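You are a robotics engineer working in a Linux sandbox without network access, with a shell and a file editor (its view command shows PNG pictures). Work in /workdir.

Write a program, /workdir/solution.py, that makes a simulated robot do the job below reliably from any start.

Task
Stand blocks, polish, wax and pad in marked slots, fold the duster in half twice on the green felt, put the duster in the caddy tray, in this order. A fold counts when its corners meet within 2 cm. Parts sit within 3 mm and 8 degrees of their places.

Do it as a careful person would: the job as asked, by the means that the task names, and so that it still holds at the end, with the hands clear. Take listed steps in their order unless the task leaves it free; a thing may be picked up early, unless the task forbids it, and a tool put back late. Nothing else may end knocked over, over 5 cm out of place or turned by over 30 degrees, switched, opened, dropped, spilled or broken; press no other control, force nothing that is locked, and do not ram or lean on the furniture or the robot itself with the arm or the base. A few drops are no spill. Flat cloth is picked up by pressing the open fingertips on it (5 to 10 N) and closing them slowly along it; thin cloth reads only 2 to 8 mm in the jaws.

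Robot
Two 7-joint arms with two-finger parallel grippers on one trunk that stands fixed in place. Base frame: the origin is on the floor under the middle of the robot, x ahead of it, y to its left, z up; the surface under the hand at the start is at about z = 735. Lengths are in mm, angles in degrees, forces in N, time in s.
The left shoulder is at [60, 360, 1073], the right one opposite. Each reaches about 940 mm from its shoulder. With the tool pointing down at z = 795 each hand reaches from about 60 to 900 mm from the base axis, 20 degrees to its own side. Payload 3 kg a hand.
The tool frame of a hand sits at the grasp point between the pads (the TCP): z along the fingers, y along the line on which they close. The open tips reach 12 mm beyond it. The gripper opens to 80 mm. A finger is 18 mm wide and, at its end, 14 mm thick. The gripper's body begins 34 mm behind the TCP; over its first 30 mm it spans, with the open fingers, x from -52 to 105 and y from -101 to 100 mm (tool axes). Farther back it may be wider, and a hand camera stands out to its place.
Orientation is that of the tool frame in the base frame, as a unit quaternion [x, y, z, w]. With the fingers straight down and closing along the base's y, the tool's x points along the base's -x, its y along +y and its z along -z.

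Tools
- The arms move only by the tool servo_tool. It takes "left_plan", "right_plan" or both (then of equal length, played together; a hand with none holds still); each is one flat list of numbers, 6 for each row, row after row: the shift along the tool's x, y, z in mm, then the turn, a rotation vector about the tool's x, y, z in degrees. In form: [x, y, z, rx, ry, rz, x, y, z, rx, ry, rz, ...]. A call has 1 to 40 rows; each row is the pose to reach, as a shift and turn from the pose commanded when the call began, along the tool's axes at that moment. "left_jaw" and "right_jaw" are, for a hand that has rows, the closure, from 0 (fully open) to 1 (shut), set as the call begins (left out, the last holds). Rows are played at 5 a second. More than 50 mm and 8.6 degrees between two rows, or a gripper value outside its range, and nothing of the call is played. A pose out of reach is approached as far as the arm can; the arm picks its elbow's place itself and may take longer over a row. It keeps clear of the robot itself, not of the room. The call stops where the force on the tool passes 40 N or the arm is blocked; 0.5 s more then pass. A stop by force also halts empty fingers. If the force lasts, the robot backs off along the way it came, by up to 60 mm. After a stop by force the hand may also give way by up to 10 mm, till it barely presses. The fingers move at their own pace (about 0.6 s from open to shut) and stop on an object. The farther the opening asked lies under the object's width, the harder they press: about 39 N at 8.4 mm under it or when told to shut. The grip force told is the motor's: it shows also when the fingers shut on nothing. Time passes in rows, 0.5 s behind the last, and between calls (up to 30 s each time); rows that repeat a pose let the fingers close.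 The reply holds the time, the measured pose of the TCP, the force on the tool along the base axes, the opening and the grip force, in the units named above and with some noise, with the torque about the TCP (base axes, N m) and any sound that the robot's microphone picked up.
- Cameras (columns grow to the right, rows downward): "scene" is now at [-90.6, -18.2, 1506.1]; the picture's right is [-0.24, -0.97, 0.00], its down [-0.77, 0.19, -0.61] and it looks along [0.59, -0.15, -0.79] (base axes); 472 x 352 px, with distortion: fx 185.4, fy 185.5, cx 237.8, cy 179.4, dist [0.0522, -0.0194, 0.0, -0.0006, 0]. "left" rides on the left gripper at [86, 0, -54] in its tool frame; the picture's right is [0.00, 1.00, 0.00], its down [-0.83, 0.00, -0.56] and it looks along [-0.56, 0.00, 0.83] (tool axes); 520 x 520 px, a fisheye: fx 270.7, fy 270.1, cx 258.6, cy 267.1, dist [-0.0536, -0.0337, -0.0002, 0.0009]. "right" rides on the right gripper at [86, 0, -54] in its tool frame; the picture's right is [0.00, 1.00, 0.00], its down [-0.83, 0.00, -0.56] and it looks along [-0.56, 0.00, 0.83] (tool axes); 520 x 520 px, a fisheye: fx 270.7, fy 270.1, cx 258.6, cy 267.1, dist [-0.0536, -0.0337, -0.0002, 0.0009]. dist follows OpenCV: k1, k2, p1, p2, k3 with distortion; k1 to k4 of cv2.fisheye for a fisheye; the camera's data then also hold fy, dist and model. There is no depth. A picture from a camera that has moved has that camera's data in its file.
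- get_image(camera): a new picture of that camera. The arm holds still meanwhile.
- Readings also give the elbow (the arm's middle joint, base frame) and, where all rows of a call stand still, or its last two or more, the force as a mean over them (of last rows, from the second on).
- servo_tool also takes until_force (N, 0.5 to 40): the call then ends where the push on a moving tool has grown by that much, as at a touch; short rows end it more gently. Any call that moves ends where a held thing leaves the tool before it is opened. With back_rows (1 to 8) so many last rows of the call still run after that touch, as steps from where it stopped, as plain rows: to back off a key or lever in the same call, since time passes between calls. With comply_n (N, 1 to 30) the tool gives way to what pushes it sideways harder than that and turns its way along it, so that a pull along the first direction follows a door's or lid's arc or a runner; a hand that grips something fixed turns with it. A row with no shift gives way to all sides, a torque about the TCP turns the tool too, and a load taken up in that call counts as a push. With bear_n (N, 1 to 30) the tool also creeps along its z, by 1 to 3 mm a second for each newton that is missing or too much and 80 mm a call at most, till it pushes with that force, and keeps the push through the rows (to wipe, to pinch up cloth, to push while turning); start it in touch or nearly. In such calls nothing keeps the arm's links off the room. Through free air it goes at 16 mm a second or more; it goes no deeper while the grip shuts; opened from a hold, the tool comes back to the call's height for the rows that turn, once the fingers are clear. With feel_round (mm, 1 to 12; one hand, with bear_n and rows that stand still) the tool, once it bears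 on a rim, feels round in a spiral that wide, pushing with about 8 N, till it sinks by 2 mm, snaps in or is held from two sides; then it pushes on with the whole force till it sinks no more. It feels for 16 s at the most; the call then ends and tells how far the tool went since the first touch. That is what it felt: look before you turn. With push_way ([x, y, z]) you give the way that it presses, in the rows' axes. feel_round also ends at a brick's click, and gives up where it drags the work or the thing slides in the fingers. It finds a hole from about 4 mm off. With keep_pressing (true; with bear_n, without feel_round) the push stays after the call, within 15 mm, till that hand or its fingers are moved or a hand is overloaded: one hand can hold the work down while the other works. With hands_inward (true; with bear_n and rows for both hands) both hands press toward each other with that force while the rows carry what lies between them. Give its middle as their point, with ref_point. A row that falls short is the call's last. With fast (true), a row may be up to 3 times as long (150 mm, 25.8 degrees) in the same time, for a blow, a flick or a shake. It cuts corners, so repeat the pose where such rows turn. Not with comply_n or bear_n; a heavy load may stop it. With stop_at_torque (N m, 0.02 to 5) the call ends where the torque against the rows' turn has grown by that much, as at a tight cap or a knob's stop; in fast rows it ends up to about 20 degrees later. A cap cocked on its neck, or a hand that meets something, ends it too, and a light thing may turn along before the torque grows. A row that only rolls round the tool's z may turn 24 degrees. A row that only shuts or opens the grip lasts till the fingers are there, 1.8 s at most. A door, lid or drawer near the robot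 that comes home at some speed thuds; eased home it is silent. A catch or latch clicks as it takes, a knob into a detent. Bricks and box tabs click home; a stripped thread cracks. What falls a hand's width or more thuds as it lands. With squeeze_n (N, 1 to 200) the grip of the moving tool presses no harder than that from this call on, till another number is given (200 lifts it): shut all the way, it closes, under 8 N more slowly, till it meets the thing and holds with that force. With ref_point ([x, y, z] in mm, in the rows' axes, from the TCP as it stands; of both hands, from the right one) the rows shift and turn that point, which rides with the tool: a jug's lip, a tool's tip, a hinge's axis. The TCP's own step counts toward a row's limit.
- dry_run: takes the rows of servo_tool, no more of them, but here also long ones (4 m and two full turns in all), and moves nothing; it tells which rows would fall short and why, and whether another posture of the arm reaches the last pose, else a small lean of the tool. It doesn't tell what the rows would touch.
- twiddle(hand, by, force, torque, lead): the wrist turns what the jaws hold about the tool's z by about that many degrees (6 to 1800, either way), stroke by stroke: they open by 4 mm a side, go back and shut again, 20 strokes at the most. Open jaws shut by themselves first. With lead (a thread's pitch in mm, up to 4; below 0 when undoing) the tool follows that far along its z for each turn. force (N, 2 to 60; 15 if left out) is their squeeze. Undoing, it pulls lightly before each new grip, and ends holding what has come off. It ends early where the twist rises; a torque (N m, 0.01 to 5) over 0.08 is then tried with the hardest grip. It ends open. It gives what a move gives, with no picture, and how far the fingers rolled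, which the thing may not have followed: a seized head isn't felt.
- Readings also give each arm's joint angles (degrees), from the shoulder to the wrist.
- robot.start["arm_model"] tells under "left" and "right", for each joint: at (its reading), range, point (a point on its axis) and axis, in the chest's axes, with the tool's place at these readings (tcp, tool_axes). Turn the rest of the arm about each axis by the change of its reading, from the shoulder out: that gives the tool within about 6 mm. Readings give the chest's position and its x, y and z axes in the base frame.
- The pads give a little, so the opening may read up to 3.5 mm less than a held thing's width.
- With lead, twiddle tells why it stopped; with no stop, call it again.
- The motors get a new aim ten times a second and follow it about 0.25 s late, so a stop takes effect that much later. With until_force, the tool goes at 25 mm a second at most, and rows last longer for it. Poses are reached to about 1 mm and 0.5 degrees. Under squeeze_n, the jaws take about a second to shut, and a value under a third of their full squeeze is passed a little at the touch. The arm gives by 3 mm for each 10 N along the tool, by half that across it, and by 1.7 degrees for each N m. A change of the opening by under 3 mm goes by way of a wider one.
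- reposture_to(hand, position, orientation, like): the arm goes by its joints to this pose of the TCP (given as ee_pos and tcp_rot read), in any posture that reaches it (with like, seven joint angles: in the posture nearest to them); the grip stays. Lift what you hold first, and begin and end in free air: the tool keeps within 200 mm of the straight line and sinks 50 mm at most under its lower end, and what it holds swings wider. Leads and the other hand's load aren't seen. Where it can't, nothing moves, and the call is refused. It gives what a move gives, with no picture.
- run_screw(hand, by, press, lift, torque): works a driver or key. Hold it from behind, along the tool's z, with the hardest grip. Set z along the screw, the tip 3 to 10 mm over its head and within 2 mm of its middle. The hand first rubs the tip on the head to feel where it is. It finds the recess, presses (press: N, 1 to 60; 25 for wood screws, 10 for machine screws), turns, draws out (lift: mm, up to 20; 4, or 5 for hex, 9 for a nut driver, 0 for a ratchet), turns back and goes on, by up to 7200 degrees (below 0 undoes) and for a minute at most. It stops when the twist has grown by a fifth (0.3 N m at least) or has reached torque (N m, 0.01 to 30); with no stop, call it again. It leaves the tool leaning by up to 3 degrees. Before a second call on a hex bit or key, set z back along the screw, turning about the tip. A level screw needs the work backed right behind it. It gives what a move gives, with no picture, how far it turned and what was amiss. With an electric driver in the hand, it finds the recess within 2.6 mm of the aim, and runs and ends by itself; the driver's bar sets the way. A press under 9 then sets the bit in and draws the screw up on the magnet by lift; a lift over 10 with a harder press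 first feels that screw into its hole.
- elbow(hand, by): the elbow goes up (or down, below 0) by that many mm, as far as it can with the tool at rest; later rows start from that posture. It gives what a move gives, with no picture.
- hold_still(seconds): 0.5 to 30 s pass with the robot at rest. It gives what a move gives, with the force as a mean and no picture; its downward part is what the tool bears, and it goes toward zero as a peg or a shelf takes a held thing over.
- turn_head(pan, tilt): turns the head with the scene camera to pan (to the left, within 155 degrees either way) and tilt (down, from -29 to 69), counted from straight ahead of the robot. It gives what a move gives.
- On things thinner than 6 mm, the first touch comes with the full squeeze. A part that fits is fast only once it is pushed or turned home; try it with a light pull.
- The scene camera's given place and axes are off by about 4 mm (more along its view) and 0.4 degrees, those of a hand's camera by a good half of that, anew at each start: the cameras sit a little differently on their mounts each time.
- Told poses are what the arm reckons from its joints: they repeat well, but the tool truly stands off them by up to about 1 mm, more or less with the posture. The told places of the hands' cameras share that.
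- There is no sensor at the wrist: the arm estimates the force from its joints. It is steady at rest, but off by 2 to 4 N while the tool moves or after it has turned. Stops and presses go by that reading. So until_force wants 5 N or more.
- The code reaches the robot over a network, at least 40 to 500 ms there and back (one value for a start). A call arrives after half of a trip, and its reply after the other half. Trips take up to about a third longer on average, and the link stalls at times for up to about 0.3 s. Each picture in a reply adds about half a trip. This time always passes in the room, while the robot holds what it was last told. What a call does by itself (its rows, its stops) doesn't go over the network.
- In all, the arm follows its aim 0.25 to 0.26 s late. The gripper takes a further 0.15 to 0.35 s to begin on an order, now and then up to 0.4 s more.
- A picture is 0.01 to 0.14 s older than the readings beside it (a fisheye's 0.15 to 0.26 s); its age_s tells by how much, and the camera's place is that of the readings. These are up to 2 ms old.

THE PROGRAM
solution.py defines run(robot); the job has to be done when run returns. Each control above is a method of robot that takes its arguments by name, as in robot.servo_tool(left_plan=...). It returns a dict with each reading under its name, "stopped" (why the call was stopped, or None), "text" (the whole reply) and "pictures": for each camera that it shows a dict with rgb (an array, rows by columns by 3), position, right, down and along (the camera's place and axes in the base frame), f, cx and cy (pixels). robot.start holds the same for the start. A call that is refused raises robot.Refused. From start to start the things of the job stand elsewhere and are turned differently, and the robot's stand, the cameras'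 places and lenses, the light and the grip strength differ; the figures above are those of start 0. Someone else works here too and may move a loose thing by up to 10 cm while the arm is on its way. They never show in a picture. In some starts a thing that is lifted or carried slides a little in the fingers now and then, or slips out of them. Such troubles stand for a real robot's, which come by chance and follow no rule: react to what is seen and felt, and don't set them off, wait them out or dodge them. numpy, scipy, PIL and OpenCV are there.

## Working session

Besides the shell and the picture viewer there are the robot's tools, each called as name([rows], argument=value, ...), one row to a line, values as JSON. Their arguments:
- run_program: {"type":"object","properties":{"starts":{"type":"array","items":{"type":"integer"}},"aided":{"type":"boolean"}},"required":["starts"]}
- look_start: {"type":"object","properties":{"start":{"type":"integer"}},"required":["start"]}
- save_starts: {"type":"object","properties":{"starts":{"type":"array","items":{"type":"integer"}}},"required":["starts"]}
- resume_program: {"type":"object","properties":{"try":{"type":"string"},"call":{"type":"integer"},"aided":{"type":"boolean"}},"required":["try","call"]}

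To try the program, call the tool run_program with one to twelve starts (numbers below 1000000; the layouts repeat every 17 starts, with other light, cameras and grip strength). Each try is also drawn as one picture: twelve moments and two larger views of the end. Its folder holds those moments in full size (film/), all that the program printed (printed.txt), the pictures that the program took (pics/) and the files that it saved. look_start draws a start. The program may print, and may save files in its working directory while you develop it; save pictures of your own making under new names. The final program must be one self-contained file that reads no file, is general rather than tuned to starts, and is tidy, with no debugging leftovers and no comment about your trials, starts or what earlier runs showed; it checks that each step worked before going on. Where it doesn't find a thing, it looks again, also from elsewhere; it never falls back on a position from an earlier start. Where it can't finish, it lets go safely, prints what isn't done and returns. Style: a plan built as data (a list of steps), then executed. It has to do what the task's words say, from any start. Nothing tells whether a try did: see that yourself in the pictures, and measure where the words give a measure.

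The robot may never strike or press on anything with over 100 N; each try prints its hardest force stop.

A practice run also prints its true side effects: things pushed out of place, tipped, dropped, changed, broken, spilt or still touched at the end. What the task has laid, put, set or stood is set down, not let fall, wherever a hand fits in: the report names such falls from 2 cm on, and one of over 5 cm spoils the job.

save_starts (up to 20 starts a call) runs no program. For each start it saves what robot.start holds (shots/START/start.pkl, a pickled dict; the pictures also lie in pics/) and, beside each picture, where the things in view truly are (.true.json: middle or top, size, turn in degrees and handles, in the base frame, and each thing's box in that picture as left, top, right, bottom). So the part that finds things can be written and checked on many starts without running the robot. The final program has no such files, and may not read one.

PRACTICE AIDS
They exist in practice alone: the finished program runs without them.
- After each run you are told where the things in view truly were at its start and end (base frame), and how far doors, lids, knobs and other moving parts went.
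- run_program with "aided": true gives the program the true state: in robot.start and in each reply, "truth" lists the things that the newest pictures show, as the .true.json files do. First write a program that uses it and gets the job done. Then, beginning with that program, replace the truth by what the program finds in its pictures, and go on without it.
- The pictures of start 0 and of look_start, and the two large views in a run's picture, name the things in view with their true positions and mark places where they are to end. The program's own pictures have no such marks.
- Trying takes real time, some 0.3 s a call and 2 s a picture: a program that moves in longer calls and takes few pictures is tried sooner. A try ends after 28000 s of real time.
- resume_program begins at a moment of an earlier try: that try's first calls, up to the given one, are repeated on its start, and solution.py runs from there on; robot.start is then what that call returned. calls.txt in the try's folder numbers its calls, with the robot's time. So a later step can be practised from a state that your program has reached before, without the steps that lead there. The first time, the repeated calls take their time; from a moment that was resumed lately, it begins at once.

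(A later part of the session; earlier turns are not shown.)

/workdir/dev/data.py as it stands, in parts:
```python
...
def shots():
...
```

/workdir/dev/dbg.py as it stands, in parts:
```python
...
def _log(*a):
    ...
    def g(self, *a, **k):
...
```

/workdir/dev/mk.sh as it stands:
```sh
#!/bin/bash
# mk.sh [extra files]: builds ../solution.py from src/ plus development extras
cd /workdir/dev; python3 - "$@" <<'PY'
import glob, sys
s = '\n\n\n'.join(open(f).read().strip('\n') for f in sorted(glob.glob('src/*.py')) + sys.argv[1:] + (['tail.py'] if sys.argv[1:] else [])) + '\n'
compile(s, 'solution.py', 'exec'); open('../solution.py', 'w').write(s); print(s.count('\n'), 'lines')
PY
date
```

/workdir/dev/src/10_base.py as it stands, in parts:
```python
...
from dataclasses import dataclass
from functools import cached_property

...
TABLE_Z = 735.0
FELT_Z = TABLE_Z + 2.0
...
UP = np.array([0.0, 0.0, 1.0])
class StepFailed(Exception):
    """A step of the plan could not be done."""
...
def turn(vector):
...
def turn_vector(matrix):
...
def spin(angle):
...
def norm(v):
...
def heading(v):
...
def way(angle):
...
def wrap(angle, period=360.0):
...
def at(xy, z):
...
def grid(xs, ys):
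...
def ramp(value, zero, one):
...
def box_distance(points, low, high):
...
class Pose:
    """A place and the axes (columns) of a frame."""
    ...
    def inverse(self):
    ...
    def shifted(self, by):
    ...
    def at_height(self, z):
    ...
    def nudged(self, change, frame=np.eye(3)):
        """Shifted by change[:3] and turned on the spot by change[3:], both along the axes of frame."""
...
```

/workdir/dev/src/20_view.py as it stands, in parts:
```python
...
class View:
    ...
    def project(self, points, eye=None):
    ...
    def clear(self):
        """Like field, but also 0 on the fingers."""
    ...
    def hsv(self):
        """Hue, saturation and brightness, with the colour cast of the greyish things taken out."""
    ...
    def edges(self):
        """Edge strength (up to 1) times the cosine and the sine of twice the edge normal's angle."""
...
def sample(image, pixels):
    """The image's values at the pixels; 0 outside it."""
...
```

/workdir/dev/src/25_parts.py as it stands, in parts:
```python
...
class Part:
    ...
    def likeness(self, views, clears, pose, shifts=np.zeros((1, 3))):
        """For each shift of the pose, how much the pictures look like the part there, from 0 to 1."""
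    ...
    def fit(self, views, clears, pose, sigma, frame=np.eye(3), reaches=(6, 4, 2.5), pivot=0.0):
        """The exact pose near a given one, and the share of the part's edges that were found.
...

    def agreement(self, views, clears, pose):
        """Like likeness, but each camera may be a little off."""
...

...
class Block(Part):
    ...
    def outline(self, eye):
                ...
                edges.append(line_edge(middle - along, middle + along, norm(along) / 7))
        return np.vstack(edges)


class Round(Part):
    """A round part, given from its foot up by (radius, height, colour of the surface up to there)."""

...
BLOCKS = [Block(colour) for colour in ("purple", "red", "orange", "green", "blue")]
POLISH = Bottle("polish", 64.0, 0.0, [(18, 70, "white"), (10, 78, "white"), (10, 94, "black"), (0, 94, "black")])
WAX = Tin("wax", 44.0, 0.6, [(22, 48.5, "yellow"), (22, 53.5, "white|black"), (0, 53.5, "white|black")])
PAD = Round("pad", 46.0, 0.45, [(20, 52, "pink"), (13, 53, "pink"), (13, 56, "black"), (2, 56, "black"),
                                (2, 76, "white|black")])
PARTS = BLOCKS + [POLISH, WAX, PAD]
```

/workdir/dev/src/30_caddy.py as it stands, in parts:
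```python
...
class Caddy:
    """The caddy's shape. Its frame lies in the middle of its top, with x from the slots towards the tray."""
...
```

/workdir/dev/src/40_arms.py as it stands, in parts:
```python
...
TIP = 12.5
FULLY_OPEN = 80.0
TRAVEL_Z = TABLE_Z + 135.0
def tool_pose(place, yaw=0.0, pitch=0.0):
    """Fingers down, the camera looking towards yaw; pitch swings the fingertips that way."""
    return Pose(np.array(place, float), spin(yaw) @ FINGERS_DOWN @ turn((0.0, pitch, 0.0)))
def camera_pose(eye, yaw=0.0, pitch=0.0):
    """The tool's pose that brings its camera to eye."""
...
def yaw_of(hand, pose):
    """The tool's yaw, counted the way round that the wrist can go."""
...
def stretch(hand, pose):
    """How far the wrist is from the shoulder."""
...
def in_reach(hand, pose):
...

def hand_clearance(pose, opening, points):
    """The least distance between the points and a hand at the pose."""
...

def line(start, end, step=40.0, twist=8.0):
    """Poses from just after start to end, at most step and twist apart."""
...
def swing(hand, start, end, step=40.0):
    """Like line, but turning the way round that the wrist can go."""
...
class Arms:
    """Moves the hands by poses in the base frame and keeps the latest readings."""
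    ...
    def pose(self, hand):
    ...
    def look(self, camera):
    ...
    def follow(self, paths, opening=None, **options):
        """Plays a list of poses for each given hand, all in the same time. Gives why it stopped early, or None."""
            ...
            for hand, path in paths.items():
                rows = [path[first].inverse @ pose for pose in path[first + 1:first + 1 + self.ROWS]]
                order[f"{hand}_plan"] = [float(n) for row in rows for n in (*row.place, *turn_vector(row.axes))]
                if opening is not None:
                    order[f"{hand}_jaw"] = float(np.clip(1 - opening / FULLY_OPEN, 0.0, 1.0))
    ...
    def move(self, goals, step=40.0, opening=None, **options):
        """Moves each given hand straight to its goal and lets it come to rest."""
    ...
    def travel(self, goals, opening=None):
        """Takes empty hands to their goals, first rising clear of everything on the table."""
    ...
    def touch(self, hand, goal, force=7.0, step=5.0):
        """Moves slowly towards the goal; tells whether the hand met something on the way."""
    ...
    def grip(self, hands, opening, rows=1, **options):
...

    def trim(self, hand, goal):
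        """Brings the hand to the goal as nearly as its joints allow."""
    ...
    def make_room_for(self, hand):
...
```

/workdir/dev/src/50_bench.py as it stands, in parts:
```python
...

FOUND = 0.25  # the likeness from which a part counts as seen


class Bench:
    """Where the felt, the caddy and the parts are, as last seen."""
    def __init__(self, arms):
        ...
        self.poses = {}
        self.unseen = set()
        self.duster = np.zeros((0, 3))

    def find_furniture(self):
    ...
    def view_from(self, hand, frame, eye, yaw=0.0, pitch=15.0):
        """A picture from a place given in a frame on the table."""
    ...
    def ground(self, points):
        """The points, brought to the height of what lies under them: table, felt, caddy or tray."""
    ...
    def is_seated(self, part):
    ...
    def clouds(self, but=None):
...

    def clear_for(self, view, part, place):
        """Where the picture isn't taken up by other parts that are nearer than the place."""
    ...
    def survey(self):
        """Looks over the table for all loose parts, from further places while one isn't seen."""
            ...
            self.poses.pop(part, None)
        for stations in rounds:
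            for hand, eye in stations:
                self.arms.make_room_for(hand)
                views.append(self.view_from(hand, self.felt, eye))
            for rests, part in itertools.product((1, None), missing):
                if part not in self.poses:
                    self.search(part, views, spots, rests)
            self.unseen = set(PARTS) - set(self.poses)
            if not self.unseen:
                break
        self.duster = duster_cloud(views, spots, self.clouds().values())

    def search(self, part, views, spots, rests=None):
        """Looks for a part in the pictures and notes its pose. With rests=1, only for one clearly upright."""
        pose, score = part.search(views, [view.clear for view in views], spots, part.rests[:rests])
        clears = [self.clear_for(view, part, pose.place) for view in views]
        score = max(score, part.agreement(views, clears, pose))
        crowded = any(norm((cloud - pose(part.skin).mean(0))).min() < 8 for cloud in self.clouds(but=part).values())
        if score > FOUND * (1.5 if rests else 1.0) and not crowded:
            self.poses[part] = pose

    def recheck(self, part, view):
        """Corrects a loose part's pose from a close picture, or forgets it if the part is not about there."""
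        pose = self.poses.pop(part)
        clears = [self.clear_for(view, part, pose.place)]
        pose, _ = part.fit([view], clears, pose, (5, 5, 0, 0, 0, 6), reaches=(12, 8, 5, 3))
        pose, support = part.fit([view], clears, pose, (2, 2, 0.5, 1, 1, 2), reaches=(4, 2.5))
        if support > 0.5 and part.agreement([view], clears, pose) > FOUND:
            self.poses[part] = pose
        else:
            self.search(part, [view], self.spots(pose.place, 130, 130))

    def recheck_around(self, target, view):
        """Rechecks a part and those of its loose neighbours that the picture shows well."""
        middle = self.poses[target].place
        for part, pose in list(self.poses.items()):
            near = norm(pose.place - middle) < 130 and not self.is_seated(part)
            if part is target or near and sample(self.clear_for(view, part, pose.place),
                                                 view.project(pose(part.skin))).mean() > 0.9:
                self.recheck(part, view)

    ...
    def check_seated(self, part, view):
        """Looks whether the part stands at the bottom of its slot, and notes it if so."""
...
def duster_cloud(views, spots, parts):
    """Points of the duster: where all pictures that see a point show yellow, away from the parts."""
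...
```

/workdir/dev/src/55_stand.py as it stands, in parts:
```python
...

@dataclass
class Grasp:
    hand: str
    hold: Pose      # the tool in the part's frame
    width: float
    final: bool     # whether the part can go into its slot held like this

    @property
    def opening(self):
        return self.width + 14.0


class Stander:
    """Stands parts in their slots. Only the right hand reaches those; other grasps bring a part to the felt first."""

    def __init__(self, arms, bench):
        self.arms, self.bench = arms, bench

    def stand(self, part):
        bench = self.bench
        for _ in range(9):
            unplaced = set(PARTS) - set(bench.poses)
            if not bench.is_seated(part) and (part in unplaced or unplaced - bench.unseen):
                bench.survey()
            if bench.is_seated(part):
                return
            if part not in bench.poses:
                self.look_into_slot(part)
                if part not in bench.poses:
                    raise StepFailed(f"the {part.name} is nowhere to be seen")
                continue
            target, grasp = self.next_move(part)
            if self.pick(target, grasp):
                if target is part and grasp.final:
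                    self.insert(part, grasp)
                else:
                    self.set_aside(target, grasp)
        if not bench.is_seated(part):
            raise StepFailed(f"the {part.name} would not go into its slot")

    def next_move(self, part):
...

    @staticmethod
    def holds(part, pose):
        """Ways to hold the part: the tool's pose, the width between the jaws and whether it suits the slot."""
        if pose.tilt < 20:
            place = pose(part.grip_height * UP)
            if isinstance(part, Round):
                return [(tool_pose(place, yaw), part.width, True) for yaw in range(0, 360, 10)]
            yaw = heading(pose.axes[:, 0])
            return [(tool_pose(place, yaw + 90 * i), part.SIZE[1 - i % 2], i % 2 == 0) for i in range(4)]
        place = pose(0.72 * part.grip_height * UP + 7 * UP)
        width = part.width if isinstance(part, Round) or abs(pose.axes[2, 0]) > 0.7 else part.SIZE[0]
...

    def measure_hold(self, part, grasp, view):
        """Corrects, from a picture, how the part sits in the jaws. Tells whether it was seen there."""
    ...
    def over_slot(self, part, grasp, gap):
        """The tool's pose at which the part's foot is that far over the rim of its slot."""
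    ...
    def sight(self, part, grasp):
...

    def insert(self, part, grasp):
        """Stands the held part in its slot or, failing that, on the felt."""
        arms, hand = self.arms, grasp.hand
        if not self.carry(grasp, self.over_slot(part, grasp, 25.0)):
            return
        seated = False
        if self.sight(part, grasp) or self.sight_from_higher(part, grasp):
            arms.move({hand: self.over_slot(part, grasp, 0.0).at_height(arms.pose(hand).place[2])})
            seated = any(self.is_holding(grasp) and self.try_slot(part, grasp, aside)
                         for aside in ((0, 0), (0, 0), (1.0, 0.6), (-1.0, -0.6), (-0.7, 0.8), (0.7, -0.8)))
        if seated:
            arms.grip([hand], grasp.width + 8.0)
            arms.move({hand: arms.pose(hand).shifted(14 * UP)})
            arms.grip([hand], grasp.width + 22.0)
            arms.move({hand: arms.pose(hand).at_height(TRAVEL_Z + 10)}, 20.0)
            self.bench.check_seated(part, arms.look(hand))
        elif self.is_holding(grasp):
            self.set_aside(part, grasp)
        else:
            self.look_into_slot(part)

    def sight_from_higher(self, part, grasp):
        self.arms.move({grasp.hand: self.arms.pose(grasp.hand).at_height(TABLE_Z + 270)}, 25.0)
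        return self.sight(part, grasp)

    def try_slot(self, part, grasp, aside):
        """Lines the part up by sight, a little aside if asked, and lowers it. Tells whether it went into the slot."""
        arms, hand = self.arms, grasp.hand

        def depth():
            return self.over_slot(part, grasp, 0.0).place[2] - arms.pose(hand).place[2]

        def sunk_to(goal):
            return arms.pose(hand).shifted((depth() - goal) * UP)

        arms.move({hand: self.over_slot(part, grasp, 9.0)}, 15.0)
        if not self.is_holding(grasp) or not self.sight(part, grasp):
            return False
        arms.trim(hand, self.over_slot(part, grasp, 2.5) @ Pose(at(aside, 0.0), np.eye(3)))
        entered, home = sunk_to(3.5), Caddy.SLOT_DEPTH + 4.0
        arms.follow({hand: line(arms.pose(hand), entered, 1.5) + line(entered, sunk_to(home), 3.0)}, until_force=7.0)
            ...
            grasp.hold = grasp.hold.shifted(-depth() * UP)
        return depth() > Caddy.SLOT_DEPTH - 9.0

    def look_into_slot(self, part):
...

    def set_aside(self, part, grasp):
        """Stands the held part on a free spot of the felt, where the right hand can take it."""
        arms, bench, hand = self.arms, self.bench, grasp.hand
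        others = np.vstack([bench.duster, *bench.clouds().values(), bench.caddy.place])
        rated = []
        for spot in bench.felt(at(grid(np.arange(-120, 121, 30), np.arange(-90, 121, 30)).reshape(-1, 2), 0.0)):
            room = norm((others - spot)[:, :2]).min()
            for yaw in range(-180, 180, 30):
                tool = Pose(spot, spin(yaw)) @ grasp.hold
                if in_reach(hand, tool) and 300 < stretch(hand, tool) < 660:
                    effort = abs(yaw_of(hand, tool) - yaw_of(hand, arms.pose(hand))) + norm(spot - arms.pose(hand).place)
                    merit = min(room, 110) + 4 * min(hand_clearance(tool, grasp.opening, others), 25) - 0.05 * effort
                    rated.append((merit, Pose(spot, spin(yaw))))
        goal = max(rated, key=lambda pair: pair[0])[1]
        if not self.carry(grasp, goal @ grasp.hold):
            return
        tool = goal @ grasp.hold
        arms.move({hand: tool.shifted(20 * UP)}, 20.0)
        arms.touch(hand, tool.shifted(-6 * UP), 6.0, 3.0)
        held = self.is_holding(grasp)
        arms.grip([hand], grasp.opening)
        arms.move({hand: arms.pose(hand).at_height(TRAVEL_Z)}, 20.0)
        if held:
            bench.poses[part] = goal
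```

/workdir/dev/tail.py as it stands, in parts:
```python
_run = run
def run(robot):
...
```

```bash
cd /workdir; awk -F'[[ ]' '$2>=165 && $2<=198' runs/010_start1/log.txt | cut -c1-230; echo;  awk -F'[[ ]' '$2>=166 && $2<=196' runs/010_start16/log.txt | cut -c1-230; grep -h "left the tool" runs/0*/log.txt | cut -c1-80
```

```text
[169 334s w435] track_caddy (V) -> True P([ 541.9 -436.3  769. ] [-0. -0.  0.])
[169 334s w435] check_seated (wax, V) -> None P([ 470.5 -436.4  743. ] [-0. -0.  0.]) TRUE [471.0, -436.0, 770.0] yaw 169.0 tilt 0
[169 334s w435] stand (wax) -> None TRUE [471.0, -436.0, 770.0] yaw 169.0 tilt 0
[171 338s w440] recheck (pad, V) -> None P([395.1 138.1 735.8] [-0.2 -0.3 -0.1]) TRUE [395.0, 139.0, 773.0] yaw -69.0 tilt 0
[175 348s w449] pick (pad, G(right w40 True foot [-0.3 -0.7 46.2] up [0.1 0.3])) -> True TRUE [394.0, 139.0, 773.0] yaw -69.0 tilt 0
[176 352s w454]    stop: stopped in row 13 (right hand): the held thing left the tool ['stopped in row 13 (right hand): the held thing left the tool; the commanded pose is now the measured one'] (array([418.3, -76.9, 805.5]), 0.0)
[176 352s w454] carry (G(right w40 True foot [-0.3 -0.7 46.2] up [0.1 0.3]), P([ 470.1 -514.6  840.2] [ 127.1 -127.1   -0.2])) -> False 
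[185 370s w472] search (pad, (V, V, V), arr, 1) -> None P([403.8  36.8 737. ] [ 0.   0.  -0.1]) TRUE [406.0, 36.0, 775.0] yaw -77.0 tilt 0
[185 370s w472] survey () -> None 
[187 374s w479] recheck (pad, V) -> None P([405.3  34.5 737.5] [-0.7 -0.1 -0.1]) TRUE [406.0, 36.0, 775.0] yaw -77.0 tilt 0
[191 384s w490] pick (pad, G(right w40 True foot [ 1.3  0.2 46.2] up [-0.7 -0.2])) -> True TRUE [405.0, 36.0, 775.0] yaw -77.0 tilt 0
[192 390s w505] carry (G(right w40 True foot [ 1.3  0.2 46.2] up [-0.7 -0.2]), P([ 470.5 -513.6  840.3] [-126.8  126.8    0.5])) -> True 
[193 390s w507] measure_hold (pad, G(right w40 True foot [-0.3  1.3 46.2] up [ 0.4 -0.6]), V) -> True TRUE [469.0, -514.0, 883.0] yaw -78.0 tilt 0
[193 390s w507] track_caddy (V, (arr)) -> True P([ 541.8 -436.1  769. ] [0. 0. 0.])
[196 394s w516] measure_hold (pad, G(right w40 True foot [ 0.5  1.5 46.2] up [ 0.1 -0.6]), V) -> True TRUE [471.0, -514.0, 816.0] yaw -77.0 tilt 1
[196 394s w516] track_caddy (V, (arr)) -> True P([ 541.3 -436.2  769. ] [ 0. -0.  0.])

[167 275s w379] set_aside (wax, G(left w44 False foot [-0.1 -0.  44.6] up [0.1 0. ])) -> None TRUE [594.0, 64.0, 764.0] yaw -95.0 tilt 0
[170 281s w384] recheck (wax, V) -> None P([595.3  62.7 737.3] [-0.9 -0.  -0. ]) TRUE [594.0, 64.0, 764.0] yaw -95.0 tilt 0
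[174 288s w391] pick (wax, G(right w44 True foot [ 1.2 -0.2 44.4] up [-0.8 -0.1])) -> True TRUE [595.0, 64.0, 764.0] yaw -95.0 tilt 0
[175 291s w393]    stop: stopped in row 9 (right hand): the held thing left the tool ['stopped in row 9 (right hand): the held thing left the tool; the commanded pose is now the measured one'] (array([583.7,  -4.2, 876. ]), 0.0)
[175 291s w393] carry (G(right w44 True foot [ 1.2 -0.2 44.4] up [-0.8 -0.1]), P([ 521.  -386.3  838.5] [-126.3  127.4    0.8])) -> False 
[183 305s w407] search (wax, (V, V, V), arr, 1) -> None P([592.1  57.9 737. ] [ 0.  0. -0.]) TRUE [592.0, 61.0, 764.0] yaw -109.0 tilt 0
[183 305s w407] search (pad, (V, V, V), arr, 1) -> None P([468.6  28.9 737. ] [0. 0. 0.]) TRUE [468.0, 30.0, 775.0] yaw -79.0 tilt 0
[183 305s w407] survey () -> None 
[185 309s w411] recheck (wax, V) -> None P([593.1  58.4 737.1] [-1.   0.2 -0. ]) TRUE [592.0, 61.0, 764.0] yaw -109.0 tilt 0
[185 309s w411] recheck (pad, V) -> None P([468.4  30.1 737.2] [-0.4 -0.1 -0. ]) TRUE [468.0, 30.0, 775.0] yaw -79.0 tilt 0
[189 316s w418] pick (wax, G(right w44 True foot [ 0.8  0.3 43. ] up [-1.  -0.3])) -> True TRUE [593.0, 61.0, 764.0] yaw -109.0 tilt 0
[190 322s w426] carry (G(right w44 True foot [ 0.8  0.3 43. ] up [-1.  -0.3]), P([ 521.3 -386.9  837.1] [-126.   127.2    0.7])) -> True 
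[191 322s w428] measure_hold (wax, G(right w44 True foot [-1.5 -0.1 43. ] up [ 0.5 -0.3]), V) -> True TRUE [520.0, -385.0, 886.0] yaw -109.0 tilt 1
[191 322s w428] track_caddy (V, (arr)) -> True P([ 593.4 -387.8  768.9] [-0.  -0.  -0.5])
[194 325s w433] measure_hold (wax, G(right w44 True foot [-1.2 -0.1 43. ] up [ 0.3 -0.2]), V) -> True TRUE [522.0, -388.0, 805.0] yaw -109.0 tilt 1
[194 325s w433] track_caddy (V, (arr)) -> True P([ 593.  -388.   769.1] [-0.  -0.  -0.7])
[33 67s w106]    stop: stopped in row 8 (right hand): the held thing left the to
[176 352s w454]    stop: stopped in row 13 (right hand): the held thing left the
[175 291s w393]    stop: stopped in row 9 (right hand): the held thing left the 
[22 48s w88]    stop: stopped in row 16 (left hand): the held thing left the too
[48 100s w148]    stop: stopped in row 17 (right hand): the held thing left the 
[43 78s w130]    stop: stopped in row 17 (left hand): the held thing left the to
[78 144s w210]    stop: stopped in row 1 (right hand): the held thing left the t
```

```bash
cd /workdir/dev
cat > x_e.py <<'E'
def run(robot):
    arms = Arms(robot); h='right'; o=[]
    for pitch in (0,-25,-32,-38,-44,-50,-56,30,36,42,48,54,60):
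        yaw=-90
        arms.travel({h: tool_pose((514,-60 if pitch<0 else -140,835),yaw,pitch)},50)
        t=arms.touch(h, arms.pose(h).at_height(735), 7)
        o.append((pitch,round(float(arms.pose(h).place[2]-737),1),t)); _log(pitch,arms.readings['right_joint angles'],arms.readings['right_wrist_torque'])
        if pitch in(-44,48): arms.look('scene')
    print(o)
E
./mk.sh dbg.py x_e.py
```

```text
1345 lines
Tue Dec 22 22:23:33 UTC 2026
```

resume_program(try="010_start1", call=209, aided=true)

```text
start 1: the program ran to its end; ended at 520 s after 40 calls; force stops 0; side effects: none; picture: runs/011_start1/film.png
truly, at the start (base frame, mm): purple sanding block middle [453.0, 259.0, 765.0], turned 79.0 degrees; red sanding block middle [464.0, 142.0, 765.0], turned 8.0 degrees; orange sanding block middle [413.0, -77.0, 767.0], turned -95.0 degrees; green sanding block middle [396.0, 45.0, 767.0], turned -146.0 degrees; blue sanding block middle [422.0, -21.0, 767.0], turned 113.0 degrees; polish bottle middle [375.0, 228.0, 782.0], turned 15.0 degrees; wax tin middle [539.0, 147.0, 762.0], turned 169.0 degrees; buffing pad middle [395.0, 139.0, 773.0], turned -69.0 degrees; duster middle [753.0, 128.0, 753.0], its own corners [[717.0, 229.0, 738.0], [801.0, 218.0, 747.0], [753.0, 29.0, 736.0], [654.0, 111.0, 736.0]], 25% lying open; green felt top [514.0, -106.0, 737.0], turned 90.0 degrees; caddy tray top [626.0, -436.0, 741.0], turned -90.0 degrees; finishing caddy middle [542.0, -436.0, 752.0], turned -90.0 degrees
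truly, at the end (base frame, mm): purple sanding block middle [392.0, -342.0, 773.0], turned 90.0 degrees; red sanding block middle [392.0, -389.0, 773.0], turned -90.0 degrees; orange sanding block middle [392.0, -436.0, 773.0], turned -90.0 degrees; green sanding block middle [392.0, -483.0, 773.0], turned -90.0 degrees; blue sanding block middle [392.0, -530.0, 773.0], turned 90.0 degrees; polish bottle middle [471.0, -358.0, 790.0], turned 12.0 degrees; wax tin middle [471.0, -436.0, 770.0], turned 169.0 degrees; buffing pad middle [472.0, -514.0, 781.0], turned -77.0 degrees; duster middle [753.0, 128.0, 753.0], its own corners [[717.0, 229.0, 738.0], [801.0, 218.0, 747.0], [753.0, 29.0, 736.0], [654.0, 111.0, 736.0]], 25% lying open; green felt top [514.0, -106.0, 737.0], turned 90.0 degrees; caddy tray top [626.0, -436.0, 741.0], turned -90.0 degrees; finishing caddy middle [542.0, -436.0, 752.0], turned -90.0 degrees
[(0, 12.4, True), (-25, 15.0, True), (-32, 15.2, True), (-38, 19.9, True), (-44, 30.5, True), (-50, 41.5, True), (-56, 51.2, True), (30, 15.3, True), (36, 15.2, True), (42, 15.3, True), (48, 14.8, True), (54, 15.6, True), (60, 22.1, True)]
```

```bash
cd /workdir/dev; python3 - <<'E'
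def rep(a,b):
    global s
    assert s.count(a)==1,a
    s=s.replace(a,b)
def cut(a,b,new):
    global s
    i=s.index(a); j=s.index(b,i) if b else len(s)
    s=s[:i]+new+s[j:]
p='src/40_arms.py'; s=open(p).read()
rep("pitch swings the fingertips that way.","pitch leans the hand that way, which lifts the camera.")
cut("def hand_clearance(","def line(",'''def hand_boxes(opening):
    """The hand's shape in the tool's frame: the lowest and the highest corner of each of its boxes."""
    half = opening / 2
    return [((-9.5, -half - 14, -34), (9.5, half + 14, TIP)), ((-11, -half - 20, -34), (11, half + 20, -5)),
            ((-12, -half - 27, -34), (12, half + 27, -12)), ((-23, -102, -110), (23, 102, -34)),
            ((-50, -20, -110), (0, 20, -42)), ((0, -20, -90), (92, 20, -46)), ((0, -20, -90), (105, 20, -58)),
            ((-50, -95, -250), (50, 95, -105))]


def hand_points(opening):
    return np.vstack([list(itertools.product(*(np.linspace(a, b, int((b - a) / gap) + 2)
                                               for a, b, gap in zip(low, high, (16, 16, 80)))))
                      for low, high in hand_boxes(opening)])


def hand_clearance(pose, opening, points):
    """The least distance between the points and a hand at the pose."""
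    local = pose.inverse(points)
    return min(box_distance(local, *box).min(initial=100.0) for box in hand_boxes(opening))


''')
rep('''                rows = [path[first].inverse @ pose for pose in path[first + 1:first + 1 + self.ROWS]]
                order[f"{hand}_plan"] = [float(n) for row in rows for n in (*row.place, *turn_vector(row.axes))]
''','''                order[f"{hand}_plan"] = self.rows(*path[first:first + 1 + self.ROWS])
''')
rep('''    @staticmethod
    def spread(''','''    @staticmethod
    def rows(start, *path):
        return [float(n) for row in map(start.inverse.__matmul__, path) for n in (*row.place, *turn_vector(row.axes))]

    def can_reach(self, hand, goal):
        path = self.spread([self.pose(hand), *swing(hand, self.pose(hand), goal)], 12)
        return "every row is in reach" in self.robot.dry_run(**{f"{hand}_plan": self.rows(*path)})["text"]

    @staticmethod
    def spread(''')
rep('''    def trim(self''','''    def let_go(self, hand):
        """Sets down whatever the jaws hold, opens them and lifts the hand clear."""
        if self.opening(hand) > 0.8 and self.readings[f"{hand}_grip_force"] > 2.0:
            self.touch(hand, self.pose(hand).at_height(TABLE_Z + TIP), 6.0)
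            self.grip([hand], self.opening(hand) + 22.0)
        self.move({hand: self.pose(hand).at_height(max(self.pose(hand).place[2], TRAVEL_Z))}, 20.0)

    def trim(self''')
open(p,'w').write(s)

p='src/25_parts.py'; s=open(p).read()
rep('''    def agreement(self''','''    def lean(self, views, clears, pose):
        """The likeliest pose near a given one if the part may lean on something, and its likeness."""
        shifts = np.array(list(itertools.product(range(-12, 13, 4), range(-12, 13, 4), (-8, 0, 8))), float)
        middle, guesses = Pose(self.height / 2 * UP, np.eye(3)), []
        for tilt, towards, yaw in itertools.product((12, 24, 36), range(0, 360, 45), (-20, 0, 20)):
            tilted = (pose @ middle).nudged(np.r_[0, 0, 0, tilt * way(towards), yaw]) @ middle.inverse
            scores = self.likeness(views, clears, tilted, shifts)
            guesses.append((scores.max(), tilted.shifted(shifts[scores.argmax()])))
        guesses.sort(key=lambda guess: -guess[0])
        poses = [self.fit(views, clears, guess, (4, 4, 4, 8, 8, 8), pivot=self.height / 2)[0] for _, guess in guesses[:4]]
        return max(((pose, self.agreement(views, clears, pose)) for pose in poses), key=lambda found: found[1])

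    def agreement(self''')
rep('''class Round(Part):''','''    def shows_print(self, view, pose):
        """Whether the end that is the top in this pose bears the print."""
        face = at(grid(np.arange(-19, 19.1, 0.5), np.arange(-5, 5.1, 0.5)), self.height)
        saturation = sample(view.hsv[1], view.project(pose(face)))
        return np.percentile(saturation, 10) < 0.75 * np.median(sample(view.hsv[1], view.project(pose(self.skin))))


class Round(Part):''')
s=s.replace("        return np.vstack(edges)\n\n\n    def shows_print","        return np.vstack(edges)\n\n    def shows_print")
open(p,'w').write(s)

p='src/50_bench.py'; s=open(p).read()
rep("FOUND = 0.25  # the likeness from which a part counts as seen\n",'''FOUND, SURE = 0.25, 0.42  # the likeness from which a part counts as seen, and as seen for certain


class Relief:
    """The heights of all that stands on the table, on a grid of spots."""
    CELL = 4.0

    def __init__(self, spots, clouds):
        self.origin, self.ground, self.top = spots[0, 0, :2], spots[..., 2], spots[..., 2].copy()
        for cloud in clouds:
            np.maximum.at(self.top, self.cells(cloud), cloud[:, 2])

    def cells(self, points, every=1):
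        cells = np.clip((points[..., :2] - self.origin) / self.CELL + 0.5, 0, np.subtract(self.top.shape, 1))
        return tuple(np.moveaxis(cells.astype(int) // every, -1, 0))

    def widened(self, margin):
        return cv2.dilate(self.top, cv2.getStructuringElement(cv2.MORPH_ELLIPSE, (2 * int(margin / self.CELL) + 1,) * 2))

    def route(self, start, end, step):
        """Points, a step apart, of a short way that keeps off tall things and off the table's edges."""
        off_middle = abs(np.arange(len(self.top)) - len(self.top) / 2)[:, None] * self.CELL
        cost = (1 + 5 * ramp(off_middle, 130, 200)
                + sum(self.widened(margin) - self.ground for margin in (20, 32, 44, 56)) / 30)[::3, ::3]
        moves = list(itertools.product((-1, 0, 1), repeat=2))
        left = np.full(cost.shape, np.inf)
        left[self.cells(end, 3)] = 0.0
        for _ in range(sum(cost.shape)):
            left[1:-1, 1:-1] = np.min([np.roll(left, m, (0, 1)) + cost * np.hypot(*m) for m in moves], 0)[1:-1, 1:-1]
        cells = [np.array(self.cells(start, 3))]
        while 0 < left[tuple(cells[-1])] < np.inf:
            cells.append(min(cells[-1] + moves, key=lambda cell: left[tuple(cell)]))
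        points = np.vstack([start[:2], self.origin + (np.array(cells)[1:-1] * 3 + 1) * self.CELL, end[:2]])
        for _ in range(4):
            points[1:-1] = (points[:-2] + points[1:-1] + points[2:]) / 3
        along = np.r_[0.0, np.cumsum(norm(np.diff(points, axis=0)))]
        marks = np.linspace(0, along[-1], int(along[-1] / step) + 2)
        return np.column_stack([np.interp(marks, along, coordinate) for coordinate in points.T])
''')
rep("        self.unseen = set()\n","        self.unseen = set()\n        self.ends_known = set()\n")
rep('''    def clear_for(''','''    def relief(self):
        spots = self.spots(self.felt.place, 420, 640)
        tray = self.caddy(at(Caddy.TRAY[:2] + grid(*(np.arange(-half, half, 3) for half in Caddy.TRAY_SIZE / 2)), 0.0))
        return Relief(spots, [*self.clouds().values(), self.duster + 30 * UP, tray.reshape(-1, 3)])

    def fits(self, hand, tool, opening):
        """Whether the hand can be there: within reach, off the ground, and with the wrist over the table."""
        if not in_reach(hand, tool) or self.felt.inverse(tool((0, 0, -310)))[0] > 320:
            return False
        points = tool(hand_points(opening))
        return (points - self.ground(points))[:, 2].min() > 2.0

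    def clear_for(''')
cut("        for stations in rounds:","    def recheck(",'''        for stations in rounds:
            for hand, eye in stations:
                self.arms.make_room_for(hand)
                views.append(self.view_from(hand, self.felt, eye))
            for rests, part in itertools.product((1, None), missing):
                if part not in self.poses:
                    self.search(part, views, spots, rests, 0.5 if rests else FOUND if stations is rounds[-1] else SURE)
            self.unseen = set(PARTS) - set(self.poses)
            if not self.unseen:
                break
        self.duster = duster_cloud(views, spots, self.clouds().values())

    def search(self, part, views, spots, rests=None, enough=SURE):
        """Looks for a part in the pictures and notes its pose. With rests=1, only for one that is upright."""
        pose, score = part.search(views, [view.clear for view in views], spots, part.rests[:rests])
        clears = [self.clear_for(view, part, pose.place) for view in views]
        score = max(score, part.agreement(views, clears, pose))
        if not rests and 0.1 < score < 0.5:
            leaning, leaning_score = part.lean(views, clears, pose)
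            if leaning_score > 1.25 * score and abs(wrap(leaning.tilt, 90)) > 6:
                pose, score = leaning, leaning_score
        crowded = any(norm((cloud - pose(part.skin).mean(0))).min() < 8 for cloud in self.clouds(but=part).values())
        if score > enough and not crowded:
            self.poses[part] = pose
            self.ends_known.discard(part)

    def tell_ends(self, block):
        """Looks at an end of a fallen block, to learn which of the two is its printed top."""
        pose = self.poses[block]
        ways = [pose, pose @ Pose(block.height * UP, turn((0, 180, 0)))]
        looks = [(hand, camera_pose(at(way_up(150 * UP), TRAVEL_Z + 65), yaw, 12.0), i)
                 for hand in HANDS for i, way_up in enumerate(ways)
                 for yaw in heading(-way_up.axes[:, 2]) + np.array([-50, 0, 50])]
        hand, tool, i = min(looks, key=lambda look: 1000 * (not in_reach(*look[:2])) + abs(stretch(*look[:2]) - 480)
                            + abs(yaw_of(*look[:2])))
        self.arms.make_room_for(hand)
        self.arms.travel({hand: tool}, FULLY_OPEN)
        view = self.arms.look(hand)
        seen, _ = block.fit([view], [self.clear_for(view, block, pose.place)], ways[i], (5, 5, 0, 0, 0, 6))
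        self.poses[block] = ways[i if block.shows_print(view, seen) else 1 - i]
        self.ends_known.add(block)

''')
open(p,'w').write(s)

p='src/55_stand.py'; s=open(p).read()
cut("@dataclass","    def measure_hold(",'''@dataclass
class Grasp:
    hand: str
    hold: Pose      # the tool in the part's frame
    width: float
    final: bool     # whether the part can go into its slot held like this

    @property
    def opening(self):
        return self.width + 14.0


class Stander:
    """Stands parts in their slots. Only the right hand reaches those; other grasps bring a part to the felt first."""

    def __init__(self, arms, bench):
        self.arms, self.bench = arms, bench
        self.misses = []

    def stand(self, parts):
        """Stands the parts in their slots, the handiest first."""
        bench = self.bench
        for _ in range(8 + 5 * len(parts)):
            loose = [part for part in parts if not bench.is_seated(part)]
            unplaced = set(PARTS) - set(bench.poses)
            if not loose:
                return
            if unplaced.issuperset(loose) or unplaced - bench.unseen:
                bench.survey()
                for part in bench.unseen.intersection(loose):
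                    self.look_into_slot(part)
                if not any(part in bench.poses for part in loose):
                    raise StepFailed(f"the {loose[0].name} is nowhere to be seen")
                continue
            for block in set(BLOCKS).intersection(bench.poses) - bench.ends_known:
                if bench.poses[block].tilt > 45:
                    bench.tell_ends(block)
            part, grasp = self.next_move([part for part in loose if part in bench.poses])
            if self.pick(part, grasp):
                if part in loose and grasp.final:
                    self.insert(part, grasp)
                else:
                    self.set_aside(part, grasp)
        loose = [part.name for part in parts if not bench.is_seated(part)]
        if loose:
            raise StepFailed(f"the {loose[0]} would not go into its slot")

    def next_move(self, wanted):
        """A wanted part and a grasp for it or, where all are hemmed in, a neighbour to take out of the way."""
        bench = self.bench
        rated = [(merit - 0.03 * bench.slots[part.name][1], part, grasp)
                 for part in wanted for merit, grasp in self.grasps(part)]
        for part, pose in ({} if rated else bench.poses).items():
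            distance = min(norm(pose.place - bench.poses[other].place) for other in wanted)
            if distance < 170 and not bench.is_seated(part):
                rated += [(merit - 0.3 * distance, part, grasp) for merit, grasp in self.grasps(part)]
        if not rated:
            raise StepFailed(f"no hand can get at the {wanted[0].name}")
        return max(rated, key=lambda move: move[0])[1:]

    def grasps(self, part):
        """The ways to take the part as it stands or lies, each with its merit."""
        bench, pose = self.bench, self.bench.poses[part]
        others = np.vstack([np.zeros((0, 3)), *bench.clouds(but=part).values()])
        slants = {0: 0} if pose.tilt < 15 else {0: 0, -38: -3, -46: -2, 54: -5, -90: -25, 90: -25}
        for yaw, (slant, bonus) in itertools.product(range(0, 360, 90 if part in BLOCKS else 10), slants.items()):
            width = part.SIZE[0] if part in BLOCKS and yaw % 180 else part.width
            hold = tool_pose(part.grip_height * UP, yaw)
            if slant:
                hold = tool_pose((part.grip_height - 3) * UP, yaw, slant) @ Pose((width / 4 - 21) * UP * (
                    part in BLOCKS) - 3 * UP * (part not in BLOCKS), np.eye(3))
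            tool = self.levelled(pose) @ hold
            for hand in HANDS if tool.tilt > 122 else ():
                grasp = Grasp(hand, hold, width, hand == "right" and width == part.width and not slant)
                room = hand_clearance(tool, grasp.opening, others)
                if room > 3.0 and bench.fits(hand, tool, grasp.opening) and in_reach(hand, tool.at_height(TRAVEL_Z)):
                    twist = abs(yaw_of(hand, tool) - (90.0 if part not in BLOCKS and hand == "right" else 0.0))
                    missed = sum(hand == other and norm(tool.place - miss.place) < 15
                                 and norm(turn_vector(tool.axes.T @ miss.axes)) < 25 for other, miss in self.misses)
                    yield (min(room, 14) + 0.5 * min(hand_clearance(tool, grasp.opening, bench.duster), 12)
                           + 9 * grasp.final + bonus - 0.012 * twist - 15 * missed
                           - 0.1 * max(330 - stretch(hand, tool), 0)), grasp

    @staticmethod
    def levelled(pose):
        """The pose with a slight tilt taken out: a part that rests on a level surface has none."""
        nearest = pose.axes.T[abs(pose.axes[2]).argmax()]
        error = np.degrees(np.cross(nearest * np.sign(nearest[2]), UP))
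        middle = Pose(40 * UP, np.eye(3))
        return (pose @ middle).nudged(np.r_[0, 0, 0, error]) @ middle.inverse if norm(error) < 4 else pose

    def pick(self, part, grasp):
        """Looks at the part from close above, then takes it. Tells whether the hand holds it."""
        arms, bench, hand = self.arms, self.bench, grasp.hand
        arms.make_room_for(hand)
        planned = self.levelled(bench.poses[part]) @ grasp.hold
        self.misses.append((hand, planned))
        if not arms.travel({hand: planned.at_height(TRAVEL_Z)}, grasp.opening):
            return False
        known = set(bench.poses)
        bench.recheck_around(part, arms.look(hand))
        if set(bench.poses) != known:
            return False
        pose = self.levelled(bench.poses[part])
        tool = pose @ grasp.hold
        others = np.vstack([np.zeros((0, 3)), *bench.clouds(but=part).values()])
        if (norm(tool.place - planned.place) > 12 or norm(turn_vector(tool.axes.T @ planned.axes)) > 15
                or hand_clearance(tool, grasp.opening, others) < 2.0):
            return False
        del bench.poses[part]
        way_out = UP - tool.axes[2, 1] * tool.axes[:, 1]
        above = tool.shifted(way_out / way_out[2] * (pose(part.skin)[:, 2].max() + TIP + 12 - tool.place[2]))
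        arms.move({hand: above.at_height(TRAVEL_Z - 5)})
        if not arms.follow({hand: line(arms.pose(hand), above, 5.0) + line(above, tool, 5.0)}, until_force=8.0):
            arms.grip([hand], 0.0, squeeze_n=part.squeeze)
            if abs(arms.opening(hand) - grasp.width + 1) < 3.5:
                grasp.hold = pose.inverse @ arms.pose(hand)
                self.misses.pop()
                return True
            arms.grip([hand], max(grasp.opening, arms.opening(hand) + 10))
        arms.move({hand: above.at_height(TRAVEL_Z)}, 20.0)
        return False

    def is_holding(self, grasp):
        return abs(self.arms.opening(grasp.hand) - grasp.width + 1) < 5.0

    def carry(self, part, grasp, goal):
        """Takes the held part over the goal (a pose of the tool), low and round things. Tells if it's still held."""
        arms, hand, relief = self.arms, grasp.hand, self.bench.relief()
        start = arms.pose(hand)
        turning = [start, *swing(hand, start, goal)]
        route = [Pose(place, np.eye(3)) for place in at(relief.route(start.place, goal.place, 17.0), 0.0)]
        count = max(len(turning), len(route)) - 1
        path = [Pose(there.place, turned.axes) for there, turned in zip(*(arms.spread(p, count) for p in (route, turning)))]
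        points = np.vstack([grasp.hold.inverse(part.skin), hand_points(grasp.width) - 10 * UP])
        tops = relief.widened(12.0)
        tops += np.where(tops > FELT_Z + 2, 22.0, 14.0)
        heights = np.array([(tops[relief.cells(pose(points))] - pose(points)[:, 2]).max() for pose in path])
        heights = ndimage.maximum_filter1d(heights, 3)
        path = [pose.at_height((heights - 15.0 * abs(np.arange(count + 1) - i)).max()) for i, pose in enumerate(path)]
        stopped = arms.follow({hand: line(start, path[0], 17.0) + path[1:] + path[-1:]})
        if stopped and self.is_holding(grasp):
            arms.move({hand: arms.pose(hand).at_height(heights.max() + 20)}, 20.0)
            arms.move({hand: goal.at_height(heights.max() + 20)}, 20.0)
        if not self.is_holding(grasp):
            arms.let_go(hand)
            return False
        return True

''')
cut("    def insert(","    def try_slot(",'''    def insert(self, part, grasp):
        """Stands the held part in its slot or, failing that, on the felt."""
        arms, hand = self.arms, grasp.hand
        if not self.carry(part, grasp, self.over_slot(part, grasp, 0.0)):
            return
        for aside in ((0, 0), (0, 0), (1.0, 0.6), (-1.0, -0.6), (-0.7, 0.8), (0.7, -0.8)):
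            if not self.line_up(part, grasp):
                break
            if self.try_slot(part, grasp, aside):
                arms.grip([hand], grasp.width + 8.0)
                arms.move({hand: arms.pose(hand).shifted(14 * UP)})
                arms.grip([hand], grasp.width + 22.0)
                arms.move({hand: arms.pose(hand).at_height(TRAVEL_Z + 10)}, 20.0)
                self.bench.check_seated(part, arms.look(hand))
                return
            arms.move({hand: self.over_slot(part, grasp, 9.0)}, 15.0)
        if self.is_holding(grasp):
            self.set_aside(part, grasp)
        else:
            arms.let_go(hand)
            self.look_into_slot(part)

    def line_up(self, part, grasp):
        """Brings the held part close over its slot by sight. Tells whether that worked."""
        arms, hand = self.arms, grasp.hand
        for _ in range(5):
            if not self.is_holding(grasp):
                break
            if not self.sight(part, grasp):
                arms.move({hand: arms.pose(hand).at_height(min(arms.pose(hand).place[2] + 60, TABLE_Z + 270))}, 20.0)
                continue
            goal = self.over_slot(part, grasp, 9.0)
            off = goal.place - arms.pose(hand).place
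            if norm(off[:2]) < 3.5 and abs(off[2]) < 16.0:
                return True
            if norm(off[:2]) < 8.0 or self.carry(part, grasp, goal):
                arms.move({hand: goal}, 15.0)
        return False

''')
rep('''        """Lines the part up by sight, a little aside if asked, and lowers it. Tells whether it went into the slot."""''','''        """Lowers the part, a little aside of where its slot was seen if asked. Tells whether it went in."""''')
rep('''        arms.move({hand: self.over_slot(part, grasp, 9.0)}, 15.0)
        if not self.is_holding(grasp) or not self.sight(part, grasp):
            return False
        arms.trim(''','''        arms.trim(''')
rep("        return depth() > Caddy.SLOT_DEPTH - 9.0","        return depth() > Caddy.SLOT_DEPTH - 9.0 and self.is_holding(grasp)")
cut("    def set_aside(",None,'''    def set_aside(self, part, grasp):
        """Stands the held part on a free spot of the felt; held from its side, it is laid there, top to the right."""
        arms, bench, hand = self.arms, self.bench, grasp.hand
        others = np.vstack([bench.duster, *bench.clouds().values(), bench.caddy.place])
        rests = [Pose(np.zeros(3), spin(yaw)) for yaw in range(-180, 180, 30)]
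        if grasp.hold.tilt < 110:
            lying = tool_pose(np.zeros(3)) @ grasp.hold.inverse
            rests = [Pose(-lying(part.skin)[:, 2].min() * UP, spin(yaw - heading(lying.axes[:, 2]))) @ lying
                     for yaw in (-120, -90, -60, 90)]
        rated = []
        for spot in bench.felt(at(grid(np.arange(-120, 121, 30), np.arange(-90, 121, 30)).reshape(-1, 2), 0.0)):
            room = norm((others - spot)[:, :2]).min()
            for goal in (rest.shifted(spot) for rest in rests):
                tool, now = goal @ grasp.hold, arms.pose(hand)
                if 300 < stretch(hand, tool) < 660 and bench.fits(hand, tool, grasp.opening):
                    effort = abs(yaw_of(hand, tool) - yaw_of(hand, now)) + norm(spot - now.place)
                    rated.append((min(room, 110) + 4 * min(hand_clearance(tool, grasp.opening, others), 25)
                                  - 0.05 * effort, goal))
        rated.sort(key=lambda pair: -pair[0])
        goal = next((goal for _, goal in rated[:200:8] if arms.can_reach(hand, goal @ grasp.hold)), None)
        if goal and not self.carry(part, grasp, goal @ grasp.hold):
            return
        if goal:
            arms.move({hand: (goal @ grasp.hold).shifted(14 * UP)}, 15.0)
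            if self.is_holding(grasp):
                bench.poses[part] = goal
        arms.let_go(hand)
''')
rep('''                hold = tool_pose((part.grip_height - 3) * UP, yaw, slant) @ Pose((width / 4 - 21) * UP * (
                    part in BLOCKS) - 3 * UP * (part not in BLOCKS), np.eye(3))
''','''                # A fallen part is taken above its middle, so that the fingertips stay off the table.
                upwards = np.sign(slant) * way(yaw) * (9.0 if part in BLOCKS else 2.0)
                hold = tool_pose(at(upwards, part.grip_height - 1), yaw, slant)
''')
open(p,'w').write(s)
p='src/40_arms.py'; s=open(p).read()
rep("def hand_points(","@cache\ndef hand_points(")
open(p,'w').write(s)
p='src/10_base.py'; s=open(p).read()
rep("import cached_property","import cache, cached_property")
open(p,'w').write(s)
E
cat > t7.py <<'E'
from lib import *
import time
class R: pass
N=dict(zip('purple red orange green blue polish wax pad'.split(),PARTS))
def mk(r,th):
    rb=R(); rb.start=r; arms=Arms(rb); b=Bench(arms); b.felt=Pose(np.array(th['felt']['top']),np.eye(3)); b.caddy=Pose(b.felt.place+(28,-330,32),np.eye(3))
    b.slots=dict(zip([p.name for p in PARTS],Caddy.SLOTS+[h for h,_ in Caddy.HOLES]))
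    for k,P in N.items(): b.poses[P]=Pose(at(th[k]['centre'],th[k]['foot_top_z'][0]),spin(th[k]['yaw']+90))
    return arms,b,Stander(arms,b)
if __name__=='__main__':
  ims=[]
  for s,r,th in list(shots())[3:5]:
    arms,b,st=mk(r,th); t=time.time(); part,g=st.next_move(BLOCKS); print(s,part.name,g.hand,g.final,time.time()-t)
    tool=b.poses.pop(part)@g.hold; arms.pose=lambda h:tool; arms.opening=lambda h:g.width
    def fol(p): print(np.array([q.place for q in p[g.hand]]).round().astype(int).T)
    arms.follow=fol; t=time.time(); st.carry(part,g,st.over_slot(part,g,0)); print(time.time()-t)
  for P in (BLOCKS[0],POLISH,WAX,PAD):
    for rest,_ in P.rests[1:]:
      o=[]
      for yaw in range(0,360,45):
        b.poses={P:Pose(b.felt.place+(0,100,0),spin(yaw))@rest}
        G=sorted(st.grasps(P),key=lambda x:-x[0]); o.append('%d:%s%.0f'%(len(G),G[0][1].hand[0],G[0][0]) if G else '-')
      print(P.name,o)
E
python3 t7.py
```

```text
3 blue block right True 0.04673433303833008
[[ 364  375  385  392  396  398  398  398  398  398  398  398  398  398  398  398  398  398  398  398  398  398  398  398  398  398  398  398  398  398  398  398  398  398  398  398  397  395  393
   391  392  392]
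 [  78   66   52   37   21    4  -12  -29  -46  -63  -79  -96 -113 -129 -146 -163 -180 -196 -213 -230 -246 -263 -280 -296 -313 -330 -347 -363 -380 -397 -413 -430 -447 -463 -480 -497 -514 -530 -547
  -563 -580 -580]
 [ 797  799  799  799  799  799  799  799  799  799  799  799  799  799  799  799  799  799  799  799  799  799  799  809  824  839  839  839  839  839  839  839  839  839  839  839  839  839  839
   839  839  839]]
0.07731819152832031
4 green block right True 0.02934575080871582
[[ 307  307  321  333  343  352  361  372  384  399  415  432  448  464  478  491  504  519  535  551  566  580  593  604  613  619  623  624  624  623  621  617  611  603  594  582  571  559  547
   535  523  511  499  487  475  463  451  439  427  415  403  391  379  368  359  352  349  348  348  348  348  348  348  348  348  348  348  347  345  343  341  342  342]
 [ 223  223  233  245  258  273  287  300  311  319  324  323  319  311  302  291  281  272  266  261  254  245  234  221  207  191  174  158  141  124  107   90   75   60   46   33   21    9   -3
   -15  -27  -39  -51  -63  -75  -87  -99 -111 -123 -135 -147 -159 -171 -184 -197 -213 -229 -246 -263 -280 -297 -314 -331 -348 -365 -382 -399 -416 -432 -449 -466 -483 -483]
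 [ 795  807  807  807  807  797  797  797  797  797  797  797  797  797  804  807  807  807  807  807  797  797  797  797  797  797  797  797  797  799  799  799  799  799  799  799  799  799  799
   799  799  799  799  799  799  799  799  799  799  799  799  799  799  799  799  799  799  809  824  839  839  839  839  839  839  839  839  839  839  839  839  839  839]]
0.08496499061584473
purple block ['5:l17', '10:l17', '10:l18', '10:l17', '5:r17', '10:r16', '10:l16', '10:l16']
purple block ['10:l18', '10:l17', '5:r17', '10:r16', '10:l16', '10:l16', '5:l17', '10:l17']
polish ['10:l18', '10:l17', '5:r18', '10:r17', '10:r17', '10:l16', '5:l17', '9:l17']
wax ['18:l18', '18:l17', '9:r18', '18:r17', '18:r17', '18:l16', '9:l17', '18:l17']
pad ['18:l18', '18:l17', '9:r18', '18:r17', '18:r17', '18:l16', '9:l17', '18:l17']
```

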